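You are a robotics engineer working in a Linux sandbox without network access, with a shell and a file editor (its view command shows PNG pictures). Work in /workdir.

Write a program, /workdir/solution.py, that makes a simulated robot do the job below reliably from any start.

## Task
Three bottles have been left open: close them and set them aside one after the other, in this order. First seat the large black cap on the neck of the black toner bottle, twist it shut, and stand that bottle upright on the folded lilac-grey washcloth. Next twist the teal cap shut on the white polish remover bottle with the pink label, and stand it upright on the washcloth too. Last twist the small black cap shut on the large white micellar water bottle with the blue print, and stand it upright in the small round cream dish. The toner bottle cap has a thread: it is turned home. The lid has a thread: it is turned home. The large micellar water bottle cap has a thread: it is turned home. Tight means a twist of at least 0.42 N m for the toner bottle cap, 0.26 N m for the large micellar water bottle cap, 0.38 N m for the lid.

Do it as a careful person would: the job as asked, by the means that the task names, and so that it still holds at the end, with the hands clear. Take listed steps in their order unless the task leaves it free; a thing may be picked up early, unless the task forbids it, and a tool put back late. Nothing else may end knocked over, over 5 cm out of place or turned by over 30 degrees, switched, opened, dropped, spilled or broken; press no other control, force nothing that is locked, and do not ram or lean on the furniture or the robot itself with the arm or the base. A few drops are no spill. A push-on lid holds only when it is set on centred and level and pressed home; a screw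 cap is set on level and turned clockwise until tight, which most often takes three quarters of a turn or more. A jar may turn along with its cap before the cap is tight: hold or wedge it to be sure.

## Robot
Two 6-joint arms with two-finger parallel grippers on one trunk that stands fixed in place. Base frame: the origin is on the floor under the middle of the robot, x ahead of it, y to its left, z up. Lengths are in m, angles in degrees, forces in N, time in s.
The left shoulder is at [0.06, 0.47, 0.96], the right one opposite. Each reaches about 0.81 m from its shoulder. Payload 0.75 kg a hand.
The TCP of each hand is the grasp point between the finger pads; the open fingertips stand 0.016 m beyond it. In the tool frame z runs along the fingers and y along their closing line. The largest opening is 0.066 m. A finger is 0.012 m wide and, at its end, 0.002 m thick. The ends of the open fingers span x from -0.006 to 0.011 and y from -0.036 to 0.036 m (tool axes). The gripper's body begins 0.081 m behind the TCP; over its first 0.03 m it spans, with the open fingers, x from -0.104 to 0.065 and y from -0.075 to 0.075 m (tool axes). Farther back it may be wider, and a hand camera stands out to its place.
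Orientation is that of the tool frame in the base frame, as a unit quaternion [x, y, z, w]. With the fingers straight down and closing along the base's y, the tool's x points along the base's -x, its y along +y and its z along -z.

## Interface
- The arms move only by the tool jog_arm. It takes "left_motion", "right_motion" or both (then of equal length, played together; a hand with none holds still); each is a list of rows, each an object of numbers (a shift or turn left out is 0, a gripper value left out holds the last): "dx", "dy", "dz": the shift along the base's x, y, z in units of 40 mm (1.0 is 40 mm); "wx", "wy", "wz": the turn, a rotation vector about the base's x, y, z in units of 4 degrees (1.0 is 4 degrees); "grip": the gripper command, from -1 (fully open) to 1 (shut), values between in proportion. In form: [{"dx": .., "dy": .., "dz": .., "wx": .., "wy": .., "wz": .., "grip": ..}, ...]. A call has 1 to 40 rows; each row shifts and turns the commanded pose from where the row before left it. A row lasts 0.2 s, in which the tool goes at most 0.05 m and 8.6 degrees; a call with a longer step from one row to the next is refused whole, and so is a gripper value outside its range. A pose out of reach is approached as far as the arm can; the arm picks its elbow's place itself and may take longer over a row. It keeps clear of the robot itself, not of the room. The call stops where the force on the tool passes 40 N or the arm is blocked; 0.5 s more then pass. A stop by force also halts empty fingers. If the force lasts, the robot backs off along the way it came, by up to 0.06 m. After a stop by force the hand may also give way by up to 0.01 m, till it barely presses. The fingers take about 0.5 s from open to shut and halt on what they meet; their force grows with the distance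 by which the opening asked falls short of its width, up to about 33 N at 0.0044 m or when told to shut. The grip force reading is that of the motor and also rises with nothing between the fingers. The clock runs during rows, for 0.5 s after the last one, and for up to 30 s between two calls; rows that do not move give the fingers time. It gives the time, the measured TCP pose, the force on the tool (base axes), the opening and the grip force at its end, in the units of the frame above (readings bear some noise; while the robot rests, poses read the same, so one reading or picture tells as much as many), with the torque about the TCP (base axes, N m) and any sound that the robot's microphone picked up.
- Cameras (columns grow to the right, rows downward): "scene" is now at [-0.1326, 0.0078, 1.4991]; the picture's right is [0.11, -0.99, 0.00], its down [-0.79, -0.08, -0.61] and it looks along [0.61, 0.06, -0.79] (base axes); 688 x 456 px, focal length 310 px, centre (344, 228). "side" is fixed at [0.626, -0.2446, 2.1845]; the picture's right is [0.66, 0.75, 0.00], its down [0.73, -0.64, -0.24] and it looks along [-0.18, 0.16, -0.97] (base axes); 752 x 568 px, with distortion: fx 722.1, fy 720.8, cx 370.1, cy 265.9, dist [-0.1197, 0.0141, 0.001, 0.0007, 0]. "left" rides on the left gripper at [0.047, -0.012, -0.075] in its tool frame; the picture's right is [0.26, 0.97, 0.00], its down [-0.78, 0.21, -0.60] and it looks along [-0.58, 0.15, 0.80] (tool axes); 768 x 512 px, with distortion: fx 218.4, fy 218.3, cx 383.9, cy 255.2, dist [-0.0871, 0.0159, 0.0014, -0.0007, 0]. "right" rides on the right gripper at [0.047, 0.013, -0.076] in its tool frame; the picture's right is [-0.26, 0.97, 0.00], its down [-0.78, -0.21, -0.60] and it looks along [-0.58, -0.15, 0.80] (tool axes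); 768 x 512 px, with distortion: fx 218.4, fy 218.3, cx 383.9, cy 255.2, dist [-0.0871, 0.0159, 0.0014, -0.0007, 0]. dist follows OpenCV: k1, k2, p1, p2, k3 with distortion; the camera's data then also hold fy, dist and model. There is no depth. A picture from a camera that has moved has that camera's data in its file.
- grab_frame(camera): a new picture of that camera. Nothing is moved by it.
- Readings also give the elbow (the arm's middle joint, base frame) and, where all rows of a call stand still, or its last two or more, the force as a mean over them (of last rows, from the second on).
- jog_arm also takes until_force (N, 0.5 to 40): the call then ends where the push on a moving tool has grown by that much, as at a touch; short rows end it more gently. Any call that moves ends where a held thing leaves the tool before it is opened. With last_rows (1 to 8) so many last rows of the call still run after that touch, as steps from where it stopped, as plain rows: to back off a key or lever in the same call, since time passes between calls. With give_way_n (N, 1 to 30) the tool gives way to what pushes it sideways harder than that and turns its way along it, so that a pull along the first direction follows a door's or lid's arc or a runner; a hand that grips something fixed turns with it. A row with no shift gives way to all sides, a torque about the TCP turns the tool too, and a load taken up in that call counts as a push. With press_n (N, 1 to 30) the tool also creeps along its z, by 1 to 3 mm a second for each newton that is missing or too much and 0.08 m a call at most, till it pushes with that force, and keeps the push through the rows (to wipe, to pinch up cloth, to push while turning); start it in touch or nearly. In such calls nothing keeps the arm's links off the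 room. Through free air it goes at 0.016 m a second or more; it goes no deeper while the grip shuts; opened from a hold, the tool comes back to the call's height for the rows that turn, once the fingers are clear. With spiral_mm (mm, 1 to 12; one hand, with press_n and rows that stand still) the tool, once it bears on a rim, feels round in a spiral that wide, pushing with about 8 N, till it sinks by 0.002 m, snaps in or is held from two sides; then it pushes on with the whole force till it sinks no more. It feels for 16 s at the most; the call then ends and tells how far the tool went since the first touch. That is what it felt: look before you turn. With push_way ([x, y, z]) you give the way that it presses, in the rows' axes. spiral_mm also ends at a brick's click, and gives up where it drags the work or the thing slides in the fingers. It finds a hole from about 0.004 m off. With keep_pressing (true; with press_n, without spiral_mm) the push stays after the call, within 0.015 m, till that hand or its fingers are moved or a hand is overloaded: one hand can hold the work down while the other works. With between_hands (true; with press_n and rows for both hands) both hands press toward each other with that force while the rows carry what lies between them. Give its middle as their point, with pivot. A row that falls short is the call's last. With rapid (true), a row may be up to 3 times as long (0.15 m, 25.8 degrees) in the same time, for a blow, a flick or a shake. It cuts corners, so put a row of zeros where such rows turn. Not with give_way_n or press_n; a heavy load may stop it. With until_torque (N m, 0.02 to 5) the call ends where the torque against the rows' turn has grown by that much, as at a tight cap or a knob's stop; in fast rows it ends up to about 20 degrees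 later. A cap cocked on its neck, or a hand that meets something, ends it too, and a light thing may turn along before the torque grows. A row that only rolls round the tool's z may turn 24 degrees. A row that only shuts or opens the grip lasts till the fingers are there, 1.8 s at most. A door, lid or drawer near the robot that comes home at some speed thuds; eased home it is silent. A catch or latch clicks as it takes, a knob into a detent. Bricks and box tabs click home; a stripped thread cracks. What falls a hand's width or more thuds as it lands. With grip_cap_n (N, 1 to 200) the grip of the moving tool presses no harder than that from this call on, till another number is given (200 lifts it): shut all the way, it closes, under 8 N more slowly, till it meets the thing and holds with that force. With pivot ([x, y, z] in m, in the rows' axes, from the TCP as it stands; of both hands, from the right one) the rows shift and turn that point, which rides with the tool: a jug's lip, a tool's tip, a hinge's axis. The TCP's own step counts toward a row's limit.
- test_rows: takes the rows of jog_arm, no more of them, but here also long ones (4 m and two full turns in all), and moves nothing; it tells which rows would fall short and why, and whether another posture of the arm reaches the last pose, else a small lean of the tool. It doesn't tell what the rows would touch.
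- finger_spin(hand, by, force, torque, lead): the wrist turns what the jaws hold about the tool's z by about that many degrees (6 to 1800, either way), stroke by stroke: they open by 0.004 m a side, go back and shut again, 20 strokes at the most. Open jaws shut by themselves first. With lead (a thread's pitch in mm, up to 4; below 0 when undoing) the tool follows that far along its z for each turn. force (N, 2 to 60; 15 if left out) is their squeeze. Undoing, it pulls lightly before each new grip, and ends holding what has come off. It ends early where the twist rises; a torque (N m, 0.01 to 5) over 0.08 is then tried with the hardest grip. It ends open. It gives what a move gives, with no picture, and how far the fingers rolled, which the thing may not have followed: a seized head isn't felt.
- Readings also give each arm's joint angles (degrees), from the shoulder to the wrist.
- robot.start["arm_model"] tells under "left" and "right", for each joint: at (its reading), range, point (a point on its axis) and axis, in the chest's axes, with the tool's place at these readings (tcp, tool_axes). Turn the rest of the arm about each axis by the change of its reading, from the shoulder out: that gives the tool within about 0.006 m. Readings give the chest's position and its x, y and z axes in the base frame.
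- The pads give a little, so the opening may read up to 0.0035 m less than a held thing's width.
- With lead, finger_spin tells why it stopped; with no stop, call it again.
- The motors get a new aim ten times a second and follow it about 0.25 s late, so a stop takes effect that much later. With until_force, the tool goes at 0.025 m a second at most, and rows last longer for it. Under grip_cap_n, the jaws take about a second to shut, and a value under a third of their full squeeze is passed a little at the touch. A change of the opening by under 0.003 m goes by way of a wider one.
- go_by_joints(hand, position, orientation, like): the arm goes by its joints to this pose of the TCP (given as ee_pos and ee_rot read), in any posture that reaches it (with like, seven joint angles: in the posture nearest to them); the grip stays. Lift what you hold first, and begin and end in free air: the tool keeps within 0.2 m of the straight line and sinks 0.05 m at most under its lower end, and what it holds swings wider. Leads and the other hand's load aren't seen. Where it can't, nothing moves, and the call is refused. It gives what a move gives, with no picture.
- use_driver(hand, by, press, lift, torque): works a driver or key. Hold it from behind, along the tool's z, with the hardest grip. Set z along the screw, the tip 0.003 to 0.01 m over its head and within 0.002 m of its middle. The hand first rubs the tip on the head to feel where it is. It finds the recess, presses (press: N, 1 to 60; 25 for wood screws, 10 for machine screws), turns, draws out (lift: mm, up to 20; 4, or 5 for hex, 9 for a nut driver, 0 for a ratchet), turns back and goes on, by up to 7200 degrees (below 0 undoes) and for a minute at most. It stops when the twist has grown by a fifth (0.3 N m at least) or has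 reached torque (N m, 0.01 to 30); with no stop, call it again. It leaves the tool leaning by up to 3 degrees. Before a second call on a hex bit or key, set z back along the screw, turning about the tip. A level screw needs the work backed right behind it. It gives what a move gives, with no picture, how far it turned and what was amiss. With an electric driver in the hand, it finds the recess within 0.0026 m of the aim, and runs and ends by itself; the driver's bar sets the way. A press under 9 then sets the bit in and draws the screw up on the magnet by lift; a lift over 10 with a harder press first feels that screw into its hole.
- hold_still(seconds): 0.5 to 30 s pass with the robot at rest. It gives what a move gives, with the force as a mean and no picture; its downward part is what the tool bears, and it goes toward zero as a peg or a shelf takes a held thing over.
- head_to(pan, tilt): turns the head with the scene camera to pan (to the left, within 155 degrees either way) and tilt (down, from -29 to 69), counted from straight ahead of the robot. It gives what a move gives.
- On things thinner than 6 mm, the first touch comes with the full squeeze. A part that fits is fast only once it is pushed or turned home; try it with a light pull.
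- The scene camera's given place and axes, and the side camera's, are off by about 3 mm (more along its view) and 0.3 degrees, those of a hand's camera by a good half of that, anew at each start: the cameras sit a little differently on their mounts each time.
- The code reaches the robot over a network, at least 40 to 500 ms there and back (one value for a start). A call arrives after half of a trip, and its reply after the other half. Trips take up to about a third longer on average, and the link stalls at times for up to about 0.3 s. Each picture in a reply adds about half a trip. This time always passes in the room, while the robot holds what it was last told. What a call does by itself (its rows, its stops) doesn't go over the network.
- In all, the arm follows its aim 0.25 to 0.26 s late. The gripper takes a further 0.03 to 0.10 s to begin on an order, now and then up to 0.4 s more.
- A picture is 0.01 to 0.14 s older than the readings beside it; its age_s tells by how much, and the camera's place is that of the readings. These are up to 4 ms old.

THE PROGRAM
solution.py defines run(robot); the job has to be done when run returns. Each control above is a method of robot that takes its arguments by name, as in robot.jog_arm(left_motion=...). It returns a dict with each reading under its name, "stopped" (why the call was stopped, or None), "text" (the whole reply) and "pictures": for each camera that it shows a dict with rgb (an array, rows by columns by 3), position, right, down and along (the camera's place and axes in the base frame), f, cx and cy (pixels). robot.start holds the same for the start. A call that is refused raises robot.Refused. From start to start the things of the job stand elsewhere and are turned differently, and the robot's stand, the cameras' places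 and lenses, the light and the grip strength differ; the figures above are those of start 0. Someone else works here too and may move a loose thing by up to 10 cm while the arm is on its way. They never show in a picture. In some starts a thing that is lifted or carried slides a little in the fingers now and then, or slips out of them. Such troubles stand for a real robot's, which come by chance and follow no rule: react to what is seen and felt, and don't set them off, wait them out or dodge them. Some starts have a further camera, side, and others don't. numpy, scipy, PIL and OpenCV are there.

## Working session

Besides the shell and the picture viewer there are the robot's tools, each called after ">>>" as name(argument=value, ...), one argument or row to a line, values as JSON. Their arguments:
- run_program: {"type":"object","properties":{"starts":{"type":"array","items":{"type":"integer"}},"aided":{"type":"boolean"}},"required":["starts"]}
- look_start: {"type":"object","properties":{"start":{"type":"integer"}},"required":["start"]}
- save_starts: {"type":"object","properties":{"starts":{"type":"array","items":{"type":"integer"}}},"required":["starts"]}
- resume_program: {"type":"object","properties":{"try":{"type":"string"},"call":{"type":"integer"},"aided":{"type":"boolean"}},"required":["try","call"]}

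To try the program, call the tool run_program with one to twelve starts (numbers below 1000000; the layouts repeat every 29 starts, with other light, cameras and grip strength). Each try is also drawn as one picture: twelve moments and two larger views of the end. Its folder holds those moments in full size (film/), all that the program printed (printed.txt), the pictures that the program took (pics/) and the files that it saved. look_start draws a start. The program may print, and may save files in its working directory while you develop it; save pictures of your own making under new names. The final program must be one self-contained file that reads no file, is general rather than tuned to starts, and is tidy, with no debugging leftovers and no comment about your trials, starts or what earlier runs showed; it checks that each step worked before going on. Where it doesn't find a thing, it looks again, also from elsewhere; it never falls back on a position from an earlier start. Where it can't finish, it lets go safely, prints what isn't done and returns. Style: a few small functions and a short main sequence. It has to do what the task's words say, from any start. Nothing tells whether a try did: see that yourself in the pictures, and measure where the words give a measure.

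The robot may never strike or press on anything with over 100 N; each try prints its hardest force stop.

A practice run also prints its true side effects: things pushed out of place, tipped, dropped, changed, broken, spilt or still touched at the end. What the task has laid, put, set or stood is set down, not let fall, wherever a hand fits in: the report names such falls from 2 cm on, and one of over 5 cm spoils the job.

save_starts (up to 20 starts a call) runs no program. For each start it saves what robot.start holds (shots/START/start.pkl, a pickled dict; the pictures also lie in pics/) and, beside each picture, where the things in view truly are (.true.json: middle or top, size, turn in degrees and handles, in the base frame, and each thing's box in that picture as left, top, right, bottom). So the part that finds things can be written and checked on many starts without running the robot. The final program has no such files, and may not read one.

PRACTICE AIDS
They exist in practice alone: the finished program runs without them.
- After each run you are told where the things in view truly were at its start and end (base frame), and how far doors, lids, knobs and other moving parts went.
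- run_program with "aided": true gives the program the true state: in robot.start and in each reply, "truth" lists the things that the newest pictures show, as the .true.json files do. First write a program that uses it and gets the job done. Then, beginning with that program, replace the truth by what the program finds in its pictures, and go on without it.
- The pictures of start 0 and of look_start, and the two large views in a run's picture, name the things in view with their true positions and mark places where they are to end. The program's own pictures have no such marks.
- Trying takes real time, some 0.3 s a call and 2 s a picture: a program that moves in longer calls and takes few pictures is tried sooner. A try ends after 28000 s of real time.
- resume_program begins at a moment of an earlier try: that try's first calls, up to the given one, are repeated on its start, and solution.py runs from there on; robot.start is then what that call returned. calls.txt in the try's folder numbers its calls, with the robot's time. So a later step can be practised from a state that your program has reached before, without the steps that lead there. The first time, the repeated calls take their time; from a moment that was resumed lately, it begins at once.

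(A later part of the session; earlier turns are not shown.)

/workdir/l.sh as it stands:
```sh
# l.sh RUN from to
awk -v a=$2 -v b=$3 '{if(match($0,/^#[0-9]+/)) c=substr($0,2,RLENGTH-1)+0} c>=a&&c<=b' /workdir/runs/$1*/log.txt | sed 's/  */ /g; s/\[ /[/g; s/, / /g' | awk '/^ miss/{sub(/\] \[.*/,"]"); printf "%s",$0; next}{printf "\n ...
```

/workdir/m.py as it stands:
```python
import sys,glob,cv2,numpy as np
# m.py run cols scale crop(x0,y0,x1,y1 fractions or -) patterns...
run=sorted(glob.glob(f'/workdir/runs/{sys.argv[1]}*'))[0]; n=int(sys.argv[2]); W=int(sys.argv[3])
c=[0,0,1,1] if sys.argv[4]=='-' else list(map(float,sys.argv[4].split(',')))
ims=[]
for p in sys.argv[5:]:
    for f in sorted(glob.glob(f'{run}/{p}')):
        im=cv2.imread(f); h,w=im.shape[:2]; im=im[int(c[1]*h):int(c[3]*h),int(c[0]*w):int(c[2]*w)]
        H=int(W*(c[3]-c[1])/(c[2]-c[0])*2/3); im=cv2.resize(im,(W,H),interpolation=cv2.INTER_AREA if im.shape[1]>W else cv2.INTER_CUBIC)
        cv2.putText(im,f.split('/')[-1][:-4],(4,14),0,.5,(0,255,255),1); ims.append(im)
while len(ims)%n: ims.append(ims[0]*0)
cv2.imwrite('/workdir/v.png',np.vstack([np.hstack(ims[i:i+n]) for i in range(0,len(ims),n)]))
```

```bash
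cd /workdir; grep -n "STOP\|MOVED\|!!" runs/017*/log.txt | grep -v "torque grew\|sank\|not found" | sed 's/  */ /g; s/stopped in row.*//; s/runs.017_//' | cut -c1-190 | head -30; sh l.sh 017_start3 14 30 170 | grep -v "^$"
```

```text
start2/log.txt:602:#284 434s L10 p [0.3948, -0.212, 0.9096] F [-12.8, 25.7, 2.3] T [-0.21, -0.09, 0.02] o 0.0516 32.7 q [0.5, -12.3, 0.5] 
start2/log.txt:603:!! carry #284 
start2/log.txt:604:!! stand #284 
start2/log.txt:613:#286 436s L2 p [0.3945, -0.2115, 0.9099] F [-11.0, 20.4, -0.5] T [-0.4, -0.13, 0.03] o 0.0516 32.5 q [-0.6, -14.1, 1.7] 
start2/log.txt:614:!! carry #286 
start2/log.txt:615:!! free_hands #286 
start2/log.txt:624:#288 439s L2 p [0.3946, -0.212, 0.9132] F [-4.8, 8.5, -1.1] T [-0.35, -0.12, 0.02] o 0.0516 32.7 q [-0.4, -14.9, 1.5] 
start2/log.txt:625:!! carry #288 
start2/log.txt:626:!! free_hands #288 
start2/log.txt:637:#291 442s L2 p [0.4001, -0.2125, 0.9235] F [3.3, -6.3, -2.9] T [-0.4, -0.25, -0.05] o 0.0516 32.9 q [-0.2, -13.6, 1.4] 
start2/log.txt:638:!! carry #291 
start2/log.txt:639:!! free_hands #291 
start2/log.txt:648:#293 444s L1 p [0.4002, -0.2128, 0.9257] F [-0.5, -1.5, -1.2] T [-0.4, -0.15, 0.02] o 0.0516 32.8 q [-0.3, -14.0, 1.4] 
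start2/log.txt:649:!! carry #293 
start2/log.txt:650:!! free_hands #293 
start2/log.txt:659:#295 446s L1 p [0.4011, -0.2124, 0.9272] F [2.2, -6.5, -0.5] T [0.21, 0.15, 0.01] o 0.0516 32.9 q [0.8, -14.2, 0.6] 
start2/log.txt:660:!! carry #295 
start2/log.txt:661:!! free_hands #295 
start2/log.txt:670:#297 448s L1 p [0.4016, -0.2112, 0.9233] F [-3.3, 3.7, -1.4] T [-0.4, -0.13, 0.03] o 0.0516 33.3 q [0.3, -13.5, 0.9] 
start2/log.txt:671:!! carry #297 
start2/log.txt:672:!! free_hands #297 
start3/log.txt:82:#36 63s R5 p [0.4702, -0.2337, 0.8895] F [1.6, 1.8, -0.3] T [0.13, -0.4, 0.03] o 0.0372 32.4 q [-3.1, 66.8, -75.6] 
start3/log.txt:83:!! set_down #36 
start3/log.txt:84:!! bring #36 
start3/log.txt:85:!! close #36 
start3/log.txt:98:#40 74s R13 p [0.6096, -0.3182, 0.8905] F [12.8, 2.7, 3.6] T [-0.01, 0.36, -0.01] o 0.0372 32.8 q [-2.2, 91.3, 73.4] 
start3/log.txt:99:!! carry #40 
start3/log.txt:100:!! free_hands #40 
start4/log.txt:229:#107 MOVED washcloth [0.554, 0.141, 0.825] (#106) [0.583, 0.311, 0.176] None
start4/log.txt:233:#108 MOVED washcloth [0.583, 0.311, 0.176] (#107) [0.585, 0.31, 0.016] None
#14 LOOK right shift [0. -0.2 0.2] [0.1 0.1 0. ] ton=0.90 dis=0.77 tea=0.88 sma=0.97 [-0.4 -0.2 0.1 2.5 -0.9 0.9] [-2. 1. 0.5]
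 SEARCH micellar water bottle 4 0.096 [0.5315 -0.2886 0.82 ] err[4.5 2.4 0. ] yaw -171 tilt 0 z[0.82 0.954]
 SEARCH polish remover bottle 4 0.167 [0.488 -0.1373 0.82 ] err[3. 2.7 0.5] yaw -108 tilt 0 z[0.82 0.953]
<< survey #14 
>> find_cloth #15
<< find_cloth #15 (array([0.5955 0.187  0.829 ]) array([0.7431 0.6691 0. ]))
>> find_cloth #16
<< find_cloth #16 (array([0.5955 0.187  0.829 ]) array([0.7431 0.6691 0. ]))
#17 LOOK scene shift [0.3 0.2 -0. ] [-0. 0. 0.] ton=0.82 dis=0.71 tea=0.73 lar=0.94 sma=0.88 mic=0.62 pol=0.60
>> close #17 toner bottle large black cap
>> pick_place #17 large black cap
<< pick_place #17 [0.4541 -0.2212 0.82 ] | lar [0.3054 -0.0738 0.82 ] err[1.4 4.2 -0. ] yaw -135 tilt 0 z[0.82 0.86]
>> bring #17 large black cap
>> take #17 large black cap
#18 35s R14 p [0.311 -0.0783 1.0399] F [9.6 16.2 3.7] T [0.21 -0.15 -0.02] o 0.066 0.0 q [-2.5 95.7 -30.4] miss [1.9 0.9 0.9]
#19 LOOK right shift [0.4 1.1 0.8] [0. -0. 0.1] ton=0.71 dis=0.89 tea=0.96 lar=0.84 sma=0.95 pol=0.64 [-0.3 0.1 -0.5 2.5 -0.6 0.9] [-1.5 0.5 0. ]
#20 38s R8 p [0.306 -0.0812 0.8917] F [2.0 3.0 6.0] T [-0.35 0.19 0.0] o 0.066 0.0 q [-2.5 69.1 -29.9] miss [-2.4 -0.6 1.3]
#21 LOOK right shift [0.1 -0.8 -0.1] [-0. 0. 0.] ton=0.65 dis=0.86 tea=0.95 lar=0.78 sma=0.98 [-0.4 -0. -0.3 2.5 -0.7 0.8] [-2. 0.5 0.5]
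#22 39s R1 p [0.3059 -0.0821 0.8868] F [-10.1 -15.2 -0.5] T [0.04 -0.02 -0.03] o 0.066 0.1 q [-2.5 69.0 -29.9] miss [-2.3 -1.8 -3.7]
#23 40s R1 p [0.3072 -0.0805 0.8882] F [-1.3 -2.2 -9.8] T [0.36 -0.15 0.03] o 0.066 0.0 q [-2.5 69.0 -29.7] miss [-0.9 -0.2 -2.2]
#24 41s R1 p [0.3085 -0.0801 0.8913] F [1.3 3.2 -6.5] T [0.01 0.03 -0.04] o 0.066 0.0 q [-2.5 69.3 -29.7] miss [0.4 0.2 0.9]
#25 LOOK right shift [0. -0. -0.1] [-0. 0. 0.] ton=0.73 dis=0.86 tea=0.96 lar=0.82 sma=0.98 [-0.4 -0. -0.3 2.5 -0.6 0.7] [-2. 0.5 0.5]
#26 43s R5 p [0.3095 -0.0794 0.854] F [1.8 4.1 6.1] T [-0.41 0.2 0.03] o 0.066 0.0 q [-2.5 63.3 -29.8] miss [1.7 0.8 1.5]
#27 44s R1 p [0.3078 -0.0807 0.8513] F [3.7 3.9 5.9] T [-0.39 0.13 0.03] o 0.066 0.1 q [-2.4 62.9 -29.7] miss [0. -0.5 -1.2]
#28 45s R4g p [0.3069 -0.081 0.8503] F [0.3 0.3 4.6] T [-0.23 0.23 -0.02] o 0.0374 32.9 q [-2.5 62.7 -30.0]
#29 46s R2 p [0.3069 -0.0811 0.8501] F [4.6 7.5 0.4] T [-0.26 0.34 -0.05] o 0.0374 33.1 q [-2.6 62.7 -29.9] miss [-0. -0.1 -0.2]
<< take #29 | lar [0.3059 -0.0741 0.82 ] err[2.9 3.9 -0. ] yaw -135 tilt 1 z[0.82 0.861]
>> carry #29 large black cap
>> route #29 large black cap
<< route #29 [[0.305 -0.075 0.9035] [0.4083 0.0522 0.9035] [0.4532 -0.2221 0.9035]] | lar [0.3059 -0.0741 0.82 ] err[2.9 3.9 -0. ] yaw -135 tilt 1 z[0.82 0.861]
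#30 49s R5 p [0.3069 -0.0832 0.9003] F [-0.5 -1.5 -8.9] T [0.36 -0.23 0.03] o 0.0374 32.9 q [-2.5 70.5 -30.0] miss [-0.5 -2. -1.7]
```

```bash
cd /workdir && sh l.sh 017_start3 31 41 170 | grep -v "^$\|>>"; python3 m.py 017_start3 2 800 - 'fit_033*' 'fit_04[4-7]*scene*'; ls runs/017_start3/film
```

```text
#31 52s R14 p [0.4118 0.0482 0.9025] F [-0.6 0.4 4.0] T [-0.3 0.27 -0.03] o 0.0374 33.4 q [-2.7 77.7 -52.3] miss [1.6 1.2 1.5]
#32 58s R24 p [0.455 -0.2269 0.9022] F [17.9 12.0 -1.7] T [-0.08 0.24 -0.03] o 0.0374 33.4 q [-2.2 70.7 -75.6] miss [2.3 1.8 0.2]
<< carry #32 | lar [0.3059 -0.0741 0.82 ] err[-146.1 149.9 -53. ] yaw -116 tilt 1 z[0.873 0.914]
#33 LOOK right shift [0.5 0.4 0.3] [0.1 -0. -0.1] dis=0.73 sma=0.92 mic=0.66 pol=0.19 [-0.4 0.1 -0.5 2.6 -0.6 0.8] [-2. 0.5 0.5]
 HELD large black cap True 0.74 [-1.1 0.3 31.5] [-0.003 0.018 -1. ] foot [0.4556 -0.2187 0.8726] err[3.2 5.1 -0.4] yaw -116 tilt 1 z[0.873 0.914]
#34 59s R1 p [0.4538 -0.2297 0.9024] F [16.7 12.0 -3.2] T [0.32 -0.32 -0.09] o 0.0374 33.1 q [-2.3 70.9 -75.7] miss [0.3 -0.2 0.2]
#35 61s R6 p [0.4682 -0.2341 0.8904] F [10.7 -1.7 36.2] T [-0.08 0.61 -0.2] o 0.0374 33.1 q [-3.9 64.1 -75.3] miss [15. -5.1 32.8]
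#36 63s R5 p [0.4702 -0.2337 0.8895] F [1.6 1.8 -0.3] T [0.13 -0.4 0.03] o 0.0372 32.4 q [-3.1 66.8 -75.6] stopped in row 4 (right hand): the force on the tool passed its
!! set_down #36 stopped in row 4 (right hand): the force on the tool passed its limit at 47 N (the readings are from after the stop); the commanded pose is now the measur
!! bring #36 stopped in row 4 (right hand): the force on the tool passed its limit at 47 N (the readings are from after the stop); the commanded pose is now the measured 
!! close #36 stopped in row 4 (right hand): the force on the tool passed its limit at 47 N (the readings are from after the stop); the commanded pose is now the measured 
#37 64s L1 p [0.4991 0.4687 1.0173] F [-9.5 -0.4 0.8] T [0.01 0.38 0.06] o 0.066 0.1 q [-0.4 -34.1 0.2] miss [-0.9 -1.3 -2.7]
<< free_place #37 [0.613 -0.3148 0.82 ] | lar [0.4723 -0.2256 0.8599] err[3.1 6.1 -2.2] yaw -119 tilt 14 z[0.856 0.908]
<< route #37 [[0.4716 -0.227 0.9035] [0.5869 -0.1968 0.9035] [0.6123 -0.3162 0.9035]] | lar [0.4723 -0.2256 0.8599] err[3.1 6.1 -2.2] yaw -119 tilt 14 z[0.856 0.908]
#38 67s R2 p [0.4725 -0.2329 0.9094] F [-2.1 -0.8 -9.6] T [0.23 -0.35 -0.01] o 0.0372 32.9 q [-2.7 72.5 -75.6] miss [2.1 1. 7.8]
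#39 70s R11 p [0.5886 -0.202 0.9102] F [-30.7 -15.3 -5.5] T [0.03 0.01 0.03] o 0.0372 32.9 q [-3.8 89.8 -0.1] miss [2.6 0.8 8.7]
#40 74s R13 p [0.6096 -0.3182 0.8905] F [12.8 2.7 3.6] T [-0.01 0.36 -0.01] o 0.0372 32.8 q [-2.2 91.3 73.4] stopped in row 13 (right hand): the force on the tool passed 
!! carry #40 stopped in row 13 (right hand): the force on the tool passed its limit at 40 N (the readings are from after the stop); the commanded pose is now the measured
!! free_hands #40 stopped in row 13 (right hand): the force on the tool passed its limit at 40 N (the readings are from after the stop); the commanded pose is now the mea
#41 75s L1 p [0.4993 0.4699 1.0281] F [2.7 -0.9 -8.6] T [-0.01 -0.05 -0.02] o 0.066 0.0 q [0.0 -34.2 -0.2] miss [-0.7 -0.1 8.1]
<< free_place #41 [0.613 -0.3148 0.82 ] | lar [0.6122 -0.313 0.8608] err[4.8 5.1 -2.2] yaw 76 tilt 13 z[0.857 0.909]
<< route #41 [[0.6118 -0.3123 0.8836] [0.6122 -0.3132 0.8836] [0.6126 -0.314 0.8836]] | lar [0.6122 -0.313 0.8608] err[4.8 5.1 -2.2] yaw 76 tilt 13 z[0.857 0.909]
00_0s.png
01_16s.png
02_28s.png
03_45s.png
04_70s.png
05_95s.png
06_108s.png
07_131s.png
08_166s.png
09_205s.png
10_235s.png
11_270s.png
```

View /workdir/v.png

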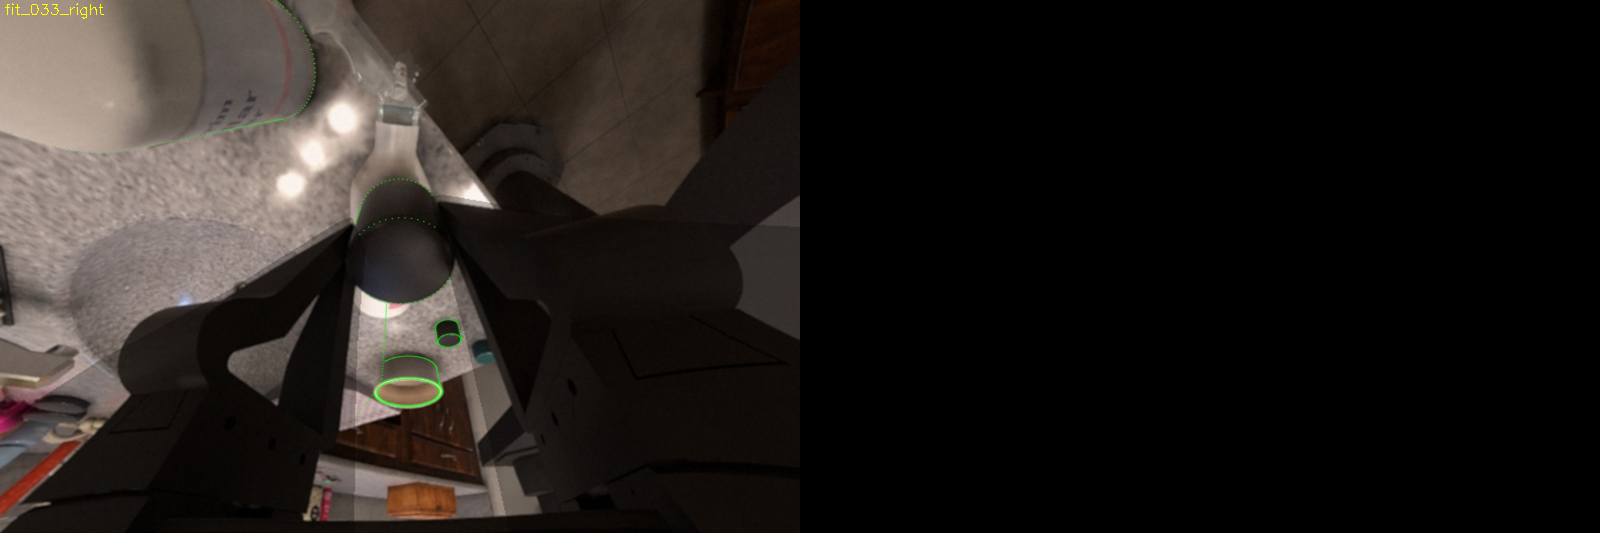

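```bash
cd /workdir && sh l.sh 017_start4 88 108 190 | grep -v "^$\|>>" | sed 's/T \[[^]]*\] //';  sh l.sh 017_start6 25 66 190 | grep -v "^$\|>>\|LOOK" | sed 's/T \[[^]]*\] //' | grep -v "s L[0-9]"
```

```text
#88 125s R1 p [0.3171 -0.1613 1.0218] F [0.6 1.4 5.3] o 0.0384 32.7 q [-0.6 84.5 -168.2] miss [-0.4 -0.4 -0.6]
#89 LOOK right shift [0.1 -0.1 0.1] [0. -0. 0.1] dis=0.93 sma=0.84 mic=0.78 pol=0.79 ton=0.69 [-0.8 -0.1 -0.2 0.4 0.6 0.5] [0.5 0. 0. ]
 HELD large black cap True 0.83 [1. -1.9 36.9] [-0.007 -0.008 -1. ] foot [0.3193 -0.1628 0.9869] err[2. -0.7 -0.1] yaw -22 tilt 0 z[0.987 1.028]
#90 126s R1 p [0.3184 -0.1602 1.0137] F [1.3 2.5 7.8] o 0.0384 32.8 q [-0.6 83.5 -168.2] miss [0.7 0.6 -1. ]
#91 127s R1 p [0.318 -0.1614 1.0131] F [10.7 14.0 2.1] o 0.0384 33.4 q [-0.3 83.2 -168.2] miss [0.3 -0.6 -1.6]
#92 128s R1 p [0.3176 -0.1619 1.0139] F [1.6 1.1 -8.8] o 0.0384 33.3 q [-0.3 83.3 -168.2] miss [-0.1 -1.1 -0.8]
#93 129s R1 p [0.3175 -0.1608 1.0129] F [-9.4 -11.9 -5.7] o 0.0384 33.2 q [-0.3 83.4 -168.3] miss [-0.2 0. -1.8]
#94 130s R1 p [0.3176 -0.1601 1.016] F [-0.5 0.0 -9.2] o 0.0384 33.1 q [-0.3 83.7 -168.3] miss [-0.1 0.7 1.3]
#95 133s R12 press_n=4 push_way=[0 0 -1] p [0.3182 -0.1602 0.9993] F [10.3 11.0 10.2] o 0.0384 33.3 q [-0.5 79.4 -168.3]
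#96 LOOK right shift [-0. -0.3 -0.3] [-0.1 0. -0. ] dis=0.95 sma=0.90 mic=0.80 pol=0.74 ton=0.57 [-0.8 -0.1 -0.2 0.4 0.6 0.5] [0.5 0. 0. ]
 HELD large black cap True 0.78 [0.6 -1.9 36.4] [0.006 -0.01 -1. ] foot [0.3205 -0.1617 0.9646] err[1.2 -0.7 -1.4] yaw -22 tilt 1 z[0.965 1.006]
<< seat #96 | ton [0.3195 -0.1635 0.8199] err[1.7 -1.9 -0.1] yaw 55 tilt 1 z[0.82 0.977] | lar [0.3205 -0.1617 0.9646] err[1.2 -0.7 -1.4] yaw -22 tilt 1 z[0.965 1.006]
#97 144s R40 press_n=4 until_torque=0.15 p [0.32 -0.1623 0.9956] F [-0.6 0.7 2.0] o 0.0384 32.5 q [-1.0 76.6 83.1] stopped in row 31 (right hand): the torque grew by the
#98 146s R1 p [0.3199 -0.1622 0.9957] F [-1.3 -1.2 -1.6] o 0.0384 32.3 q [-1.2 76.6 83.5]
#99 146s R1 p [0.3196 -0.1623 0.9957] F [-3.6 -5.9 -4.8] o 0.0384 33.1 q [-1.4 76.7 87.1]
#100 147s R1 p [0.3193 -0.1625 0.9957] F [-3.1 -7.0 -5.9] o 0.0384 33.1 q [-1.6 76.8 90.7]
<< tighten #100 | lar [0.3205 -0.1617 0.9646] err[1.2 1.3 1.6] yaw 79 tilt 2 z[0.962 1.004]
#101 148s R2 p [0.3193 -0.1624 0.9959] F [-2.8 -2.8 -12.9] o 0.0384 32.6 q [-1.7 76.8 90.4] miss [0. 0.1 0.2]
#102 150s R4g p [0.3206 -0.1622 0.9984] F [-0.3 -3.0 -7.8] o 0.066 0.1 q [-2.0 77.0 89.1]
#103 151s R2 p [0.322 -0.1614 1.0486] F [-2.6 -3.0 -9.2] o 0.066 0.1 q [-0.7 87.5 88.1] miss [1.2 0.6 10.3]
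<< let_go #103 | lar [0.3205 -0.1617 0.9646] err[0.2 1.3 1.6] yaw 80 tilt 2 z[0.962 1.004]
<< close #103 | ton [0.3195 -0.1635 0.8199] err[0.7 -2.9 -1.1] yaw 55 tilt 2 z[0.82 0.978] | lar [0.3205 -0.1617 0.9646] err[0.2 1.3 1.6] yaw 80 tilt 2 z[0.962 1.004]
#104 154s R13 p [0.2501 -0.3466 1.1122] F [8.6 7.2 7.2] o 0.066 0.1 q [0.6 99.0 -0.8] miss [-0.4 0.8 13.6]
<< route #104 [[0.3199 -0.1634 0.9496] [0.3875 -0.1563 0.9496] [0.6132 0.1867 0.9496]] | ton [0.3195 -0.1635 0.8199] err[0.7 -2.9 -1.1] yaw 55 tilt 2 z[0.82 0.978]
#105 156s L3 p [0.3262 -0.159 0.9297] F [1.7 -6.2 -8.2] o 0.0413 33.2 q [0.2 -20.8 -1.9] miss [0.8 1.9 -9.3]
#106 158s L6 p [0.3923 -0.153 0.9388] F [-11.2 17.5 1.7] o 0.0413 33.0 q [1.3 -16.8 -3.1] miss [-0.4 0.3 -0.1]
#107 MOVED washcloth [0.554 0.141 0.825] (#106) [0.583 0.311 0.176] None
#107 166s L35 p [0.6192 0.191 0.9404] F [-14.1 6.4 2.1] o 0.0398 32.9 q [-0.9 -28.7 -0.6] miss [3.2 -0.5 1.2]
<< carry #107 | ton [0.3195 -0.1635 0.8199] err[-289.3 -353.9 -9.1] yaw 97 tilt 3 z[0.828 0.987]
#108 MOVED washcloth [0.583 0.311 0.176] (#107) [0.585 0.31 0.016] None
!! find_cloth #108 the washcloth was not found
!! stand #108 the washcloth was not found
<< free_place #108 [0.5405 0.1107 0.82 ] | ton [0.6153 0.1853 0.8532] err[5.7 -5.7 24.2] yaw 97 tilt 3 z[0.828 0.987]
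<< route #108 [[0.6164 0.1862 0.9496] [0.579 0.1488 0.9496] [0.5416 0.1115 0.9496]] | ton [0.6153 0.1853 0.8532] err[5.7 -5.7 24.2] yaw 97 tilt 3 z[0.828 0.987]
#25 39s R1 p [0.3031 -0.074 0.8516] F [-1.2 -1.2 -8.0] o 0.0661 0.0 q [-2.5 61.8 -15.0] miss [-0.5 0.2 -0.5]
#26 40s R4g p [0.3044 -0.0742 0.8529] F [-1.4 -0.6 -1.3] o 0.038 32.9 q [-2.9 62.1 -14.8]
#27 42s R2 p [0.3051 -0.0741 0.8531] F [3.9 5.8 -0.3] o 0.038 33.2 q [-3.1 62.0 -14.8] miss [0.7 0.1 0.2]
<< take #27 | lar [0.3041 -0.0777 0.82 ] err[-1.9 0.3 -1. ] yaw -135 tilt 0 z[0.821 0.861]
#28 44s R10 p [0.3064 -0.0746 1.0355] F [-8.3 -14.8 -6.1] o 0.038 32.6 q [-2.8 93.5 -15.0] miss [0.2 -0.2 -2.9]
#29 49s R22 p [0.3515 -0.1857 1.0418] F [12.0 12.7 5.2] o 0.0373 33.2 q [-2.7 88.0 -167.7] miss [-0.4 0.9 2.9]
<< fetch_cap #30 | ton [0.3707 -0.1672 0.82 ] err[-1.3 0.8 0. ] yaw 67 tilt 0 z[0.82 0.976] | lar [0.3512 -0.1887 1.0082] err[2. -0.7 -0.8] yaw 16 tilt 0 z[1.009 1.049]
<< take #46 | ton [0.3707 -0.1681 0.82 ] err[-1.3 0.9 0. ] yaw 67 tilt 0 z[0.82 0.976]
#47 71s R1 p [0.3518 -0.1867 1.0328] F [0.3 1.0 6.0] o 0.0373 33.4 q [-2.5 86.6 -167.9] miss [0.3 -1. 2.1]
 HELD large black cap False 0.18 [0.4 1.5 35. ] [0.002 -0.006 -1. ] foot [0.351 -0.1901 0.9992] err[0.9 -1.1 0.2] yaw 16 tilt 0 z[0.999 1.039]
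!! seat #49 the large black cap has slipped
!! close #49 the large black cap has slipped
<< let_go #54 | ton [0.3705 -0.1685 0.82 ] err[-1.7 0.9 -0. ] yaw 67 tilt 0 z[0.82 0.976]
<< free_place #55 [0.385 -0.157 0.82 ] | lar [0.351 -0.1901 0.9992] err[1.9 -0.1 3.2] yaw 16 tilt 1 z[0.996 1.037]
<< route #55 [[0.3498 -0.1891 1.04 ] [0.3668 -0.1726 1.04 ] [0.3838 -0.156 1.04 ]] | lar [0.351 -0.1901 0.9992] err[1.9 -0.1 3.2] yaw 16 tilt 1 z[0.996 1.037]
#56 84s R1 p [0.3514 -0.1875 1.0345] F [-9.4 -9.6 -6.8] o 0.0373 32.9 q [-2.4 87.6 -167.9] miss [-0.4 -0.8 -4. ]
#57 86s R12 p [0.3685 -0.1702 1.04] F [-8.1 -8.0 -3.0] o 0.0373 33.1 q [-2.5 90.5 -84.6] miss [0.1 -0.4 1.6]
#58 90s R13 p [0.3856 -0.1523 1.0402] F [-13.9 -12.9 -7.1] o 0.0373 33.1 q [-2.8 92.5 0.0] miss [0.6 0.6 1.9]
<< carry #58 | lar [0.351 -0.1901 0.9992] err[-35.1 -36.1 -8.8] yaw -152 tilt 0 z[1.007 1.048]
 HELD large black cap True 0.86 [-0.9 0. 35.1] [-0.022 -0.017 -1. ] foot [0.3847 -0.1537 1.0061] err[-0.8 0.3 -1.9] yaw -152 tilt 0 z[1.007 1.048]
#60 91s R1 p [0.386 -0.1557 1.041] F [14.1 14.7 5.6] o 0.0373 32.8 q [-2.8 92.6 0.5] miss [0.1 0. 0.8]
#61 94s R23 p [0.3933 -0.15 0.9872] F [-6.0 -6.1 -4.1] o 0.0373 32.8 q [-2.7 77.0 0.5] stopped in row 12 (right hand): the force on the tool passed its limit at 40 N (the
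!! set_down #61 stopped in row 12 (right hand): the force on the tool passed its limit at 40 N (the readings are from after the stop); the commanded pose is now the measured one
!! free_hands #61 stopped in row 12 (right hand): the force on the tool passed its limit at 40 N (the readings are from after the stop); the commanded pose is now the measured one
<< free_place #62 [0.3918 -0.1497 0.82 ] | lar [0.3946 -0.1497 0.9532] err[0. 0.2 0.1] yaw -169 tilt 61 z[0.942 1.004]
<< route #62 [[0.3919 -0.1523 1.0399] [0.3904 -0.1523 1.0399] [0.389 -0.1524 1.0399]] | lar [0.3946 -0.1497 0.9532] err[0. 0.2 0.1] yaw -169 tilt 61 z[0.942 1.004]
#63 96s R5 p [0.3941 -0.1494 1.048] F [-12.8 -13.0 -7.5] o 0.0373 33.1 q [-2.8 93.5 0.4] miss [0.7 0.8 9.1]
#64 97s R1 p [0.3935 -0.1479 1.0433] F [-0.7 -1.4 3.3] o 0.0373 32.8 q [-2.7 93.6 0.3] miss [1.5 2.3 4.4]
#65 98s R1 p [0.3902 -0.1501 1.0366] F [15.5 15.8 5.2] o 0.0373 33.1 q [-2.6 93.5 0.1] miss [-0.4 0.2 -2.2]
<< carry #65 | lar [0.3946 -0.1497 0.9532] err[4. 1.2 -48.9] yaw -173 tilt 66 z[0.992 1.052]
 HELD large black cap False 0.14 [-0.9 0. 35.1] [-0.022 -0.017 -1. ] foot [0.3888 -0.1517 1.0024] err[-0.5 0.4 0.4] yaw -173 tilt 66 z[0.992 1.053]
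```

```bash
cd /workdir && cat > solution.py <<'E'
import numpy as np
def run(robot):
    robot.grab_frame(camera='scene')
    def show(r,tag):
        T={t['name']:t for t in r.get('truth',[])}
        t=T['toner bottle']
        print(tag,round(r['t'],1),r['left_ee_pos'],r['left_opening'],r['left_finger_force'],np.round((np.array(t['centre'])-r['left_ee_pos'])*1000),t['tilt'],*[l for l in r['text'].split('\n') if l.split(':')[0] not in robot.start and 'allow' not in l and 'mean' not in l])
    show(robot.start,'start')
    d=np.array([0.6132-0.3875,0.1867+0.1563,0.03])/35/0.04
    for i in range(9):
        show(robot.jog_arm(left_motion=[dict(dx=d[0],dy=d[1],dz=d[2],wz=35/35/4)]*4),i)
E
```

```text
(no output)
```

>>> resume_program(
  try="017_start4",
  call=106,
  aided=true,
)

```text
start 4: the program ran to its end; ended at 172 s after 10 calls; force stops 0; side effects: washcloth was pushed out of place; toner is still touched; picture: runs/018_start4/film.png
truly, at the start (base frame, m): toner bottle middle [0.317, -0.163, 0.898], turned 54.0 degrees; washcloth middle [0.554, 0.141, 0.825], its own corners [[0.618, 0.286, 0.823], [0.403, 0.107, 0.823], [0.405, 0.1, 0.829], [0.62, 0.28, 0.829]], 53% lying open; polish remover bottle middle [0.461, -0.198, 0.886], turned 0.0 degrees; large micellar water bottle middle [0.501, -0.285, 0.887], turned -134.0 degrees; trinket dish middle [0.388, -0.001, 0.837], turned 81.0 degrees; lid middle [0.311, -0.071, 0.829], turned -135.0 degrees; toner bottle cap middle [0.269, -0.113, 0.84], turned -135.0 degrees; large micellar water bottle cap middle [0.361, -0.106, 0.829], turned -135.0 degrees; door knob middle [0.534, -0.626, 0.977], turned to -0.0 degrees (shut 0.0, open 50.0)
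truly, at the end (base frame, m): toner bottle middle [0.613, 0.198, 0.921], turned 99.0 degrees; washcloth middle [0.587, 0.222, 0.828], its own corners [[0.645, 0.353, 0.817], [0.455, 0.153, 0.814], [0.454, 0.152, 0.822], [0.647, 0.348, 0.826]], 40% lying open; polish remover bottle middle [0.461, -0.198, 0.886], turned 0.0 degrees; large micellar water bottle middle [0.501, -0.285, 0.887], turned -134.0 degrees; trinket dish middle [0.388, -0.001, 0.837], turned 81.0 degrees; toner bottle cap middle [0.612, 0.2, 1.006], turned 123.0 degrees; hairbrush middle [0.906, 0.249, 0.839], turned 171.0 degrees; large micellar water bottle cap middle [0.361, -0.106, 0.829], turned -135.0 degrees; lid middle [0.311, -0.071, 0.829], turned -135.0 degrees; door knob middle [0.534, -0.626, 0.977], turned to -0.0 degrees (shut 0.0, open 50.0); hot tap middle [0.884, -0.13, 0.866], turned to 0.0 degrees (shut 0.0, open 120.0); floss box lid middle [1.003, 0.012, 0.871], turned to -0.0 degrees (shut 0.0, open 110.0); floss box middle [1.004, 0.011, 0.843], turned -117.0 degrees
truly, parts that move: door knob turns from 0 (shut) to 50 (open) degrees: -0 at the start, -0 to -0 on the way, -0 at the end; cold tap turns from 0 (shut) to 120 (open) degrees: 0 at the start, 0 to 0 on the way, 0 at the end; hot tap turns from 0 (shut) to 120 (open) degrees: 0 at the start, 0 to 0 on the way, 0 at the end; floss box lid turns from 0 (shut) to 110 (open) degrees: -0 at the start, -0 to -0 on the way, -0 at the end
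start 158.0 [0.3923, -0.1531, 0.9389] 0.0413 33.3 [ -7.   0. -32.] 1
0 159.7 [0.4169, -0.1191, 0.9296] 0.0413 32.9 [ -8.   0. -32.] 1
1 161.2 [0.443, -0.0784, 0.93] 0.0413 32.6 [ -8.   0. -32.] 1
2 162.8 [0.4697, -0.0386, 0.9302] 0.0413 32.4 [ -9.   1. -32.] 1
3 164.2 [0.4969, 0.0006, 0.9329] 0.0413 33.2 [ -9.   0. -32.] 1
4 166.2 [0.5212, 0.0403, 0.9379] 0.0398 32.5 [-10.   3. -33.] 1
5 167.7 [0.5469, 0.0791, 0.9429] 0.0398 32.3 [-10.   2. -33.] 2
6 169.1 [0.5722, 0.1192, 0.9457] 0.0398 32.6 [-10.   2. -33.] 1
7 170.7 [0.5969, 0.1586, 0.9471] 0.0398 32.4 [-11.   1. -33.] 1
8 172.2 [0.6239, 0.1974, 0.9543] 0.0398 33.5 [-11.   1. -33.] 1
```

```bash
cd /workdir; cat > solution.py <<'E'
import numpy as np
def run(robot):
    robot.grab_frame(camera='scene')
    def show(r,tag):
        T={t['name']:t for t in r.get('truth',[])}
        t=T['toner bottle']
        print(tag,round(r['t'],1),r['left_ee_pos'],r['left_opening'],r['left_finger_force'],np.round((np.array(t['centre'])-r['left_ee_pos'])*1000),t['tilt'],t['foot_top_z'],*[l for l in r['text'].split('\n') if l.split(':')[0] not in robot.start and 'allow' not in l and 'mean' not in l])
    show(robot.start,'start')
    for i in range(10):
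        show(robot.jog_arm(left_motion=[dict(dz=0.008/0.04)]),i)
    for i in range(4):
        show(robot.jog_arm(left_motion=[{}]*3),i)
E
```

```text
(no output)
```

>>> resume_program(
  try="017_start4",
  call=104,
  aided=true,
)

```text
start 4: the program ran to its end; ended at 168 s after 15 calls; force stops 0; side effects: toner is still touched; picture: runs/019_start4/film.png
truly, at the start (base frame, m): toner bottle middle [0.317, -0.163, 0.898], turned 54.0 degrees; washcloth middle [0.554, 0.141, 0.825], its own corners [[0.618, 0.286, 0.823], [0.403, 0.107, 0.823], [0.405, 0.1, 0.829], [0.62, 0.28, 0.829]], 53% lying open; polish remover bottle middle [0.461, -0.198, 0.886], turned 0.0 degrees; large micellar water bottle middle [0.501, -0.285, 0.887], turned -134.0 degrees; trinket dish middle [0.388, -0.001, 0.837], turned 81.0 degrees; lid middle [0.311, -0.071, 0.829], turned -135.0 degrees; toner bottle cap middle [0.269, -0.113, 0.84], turned -135.0 degrees; large micellar water bottle cap middle [0.361, -0.106, 0.829], turned -135.0 degrees; door knob middle [0.534, -0.626, 0.977], turned to -0.0 degrees (shut 0.0, open 50.0)
truly, at the end (base frame, m): toner bottle middle [0.319, -0.159, 0.939], turned 56.0 degrees; washcloth middle [0.554, 0.141, 0.825], its own corners [[0.618, 0.286, 0.823], [0.403, 0.107, 0.823], [0.405, 0.1, 0.829], [0.62, 0.28, 0.829]], 53% lying open; polish remover bottle middle [0.461, -0.198, 0.886], turned 0.0 degrees; large micellar water bottle middle [0.501, -0.285, 0.887], turned -134.0 degrees; trinket dish middle [0.388, -0.001, 0.837], turned 81.0 degrees; toner bottle cap middle [0.319, -0.16, 1.023], turned 80.0 degrees; large micellar water bottle cap middle [0.361, -0.106, 0.829], turned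 -135.0 degrees; lid middle [0.311, -0.071, 0.829], turned -135.0 degrees; door knob middle [0.534, -0.626, 0.977], turned to -0.0 degrees (shut 0.0, open 50.0)
truly, parts that move: door knob turns from 0 (shut) to 50 (open) degrees: -0 at the start, -0 to -0 on the way, -0 at the end; cold tap turns from 0 (shut) to 120 (open) degrees: 0 at the start, 0 to 0 on the way, 0 at the end; hot tap turns from 0 (shut) to 120 (open) degrees: 0 at the start, 0 to 0 on the way, 0 at the end
start 154.1 [0.3265, -0.16, 0.9069] 0.0415 33.0 [-8.  0. -8.] 2 [0.82, 0.978]
0 155.2 [0.3264, -0.1599, 0.9069] 0.0415 32.1 [-7. -0. -8.] 2 [0.82, 0.977]
1 156.0 [0.3261, -0.1593, 0.9067] 0.0415 33.0 [-8. -1. -9.] 2 [0.82, 0.977]
2 156.9 [0.3257, -0.1587, 0.9071] 0.0415 32.3 [-8. -0. -8.] 2 [0.82, 0.978]
3 158.3 [0.326, -0.1587, 0.9195] 0.0406 33.3 [ -8.   1. -21.] 0 [0.82, 0.976]
4 159.1 [0.3256, -0.1585, 0.9196] 0.0406 33.3 [ -9.   2. -22.] 1 [0.82, 0.977]
5 159.9 [0.3253, -0.1583, 0.9256] 0.0406 33.3 [ -8.   1. -22.] 1 [0.826, 0.983]
6 160.8 [0.3262, -0.1586, 0.9335] 0.0406 32.7 [ -8.   2. -21.] 1 [0.833, 0.99]
7 161.6 [0.3261, -0.1593, 0.9418] 0.0406 32.9 [ -8.   1. -22.] 1 [0.842, 0.999]
8 162.4 [0.3265, -0.1596, 0.9473] 0.0406 32.9 [ -9.   2. -21.] 1 [0.847, 1.004]
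9 163.3 [0.3269, -0.1598, 0.9563] 0.0406 32.8 [ -8.   2. -21.] 1 [0.856, 1.013]
0 164.5 [0.3268, -0.16, 0.9577] 0.0406 32.8 [ -8.   2. -22.] 1 [0.857, 1.014]
1 165.7 [0.327, -0.1602, 0.9584] 0.0406 32.6 [ -8.   1. -21.] 1 [0.858, 1.015]
2 167.0 [0.3269, -0.1603, 0.9593] 0.0406 33.3 [ -8.   1. -21.] 1 [0.859, 1.016]
3 168.2 [0.3268, -0.1606, 0.9601] 0.0406 33.1 [ -8.   2. -21.] 1 [0.86, 1.017]
```

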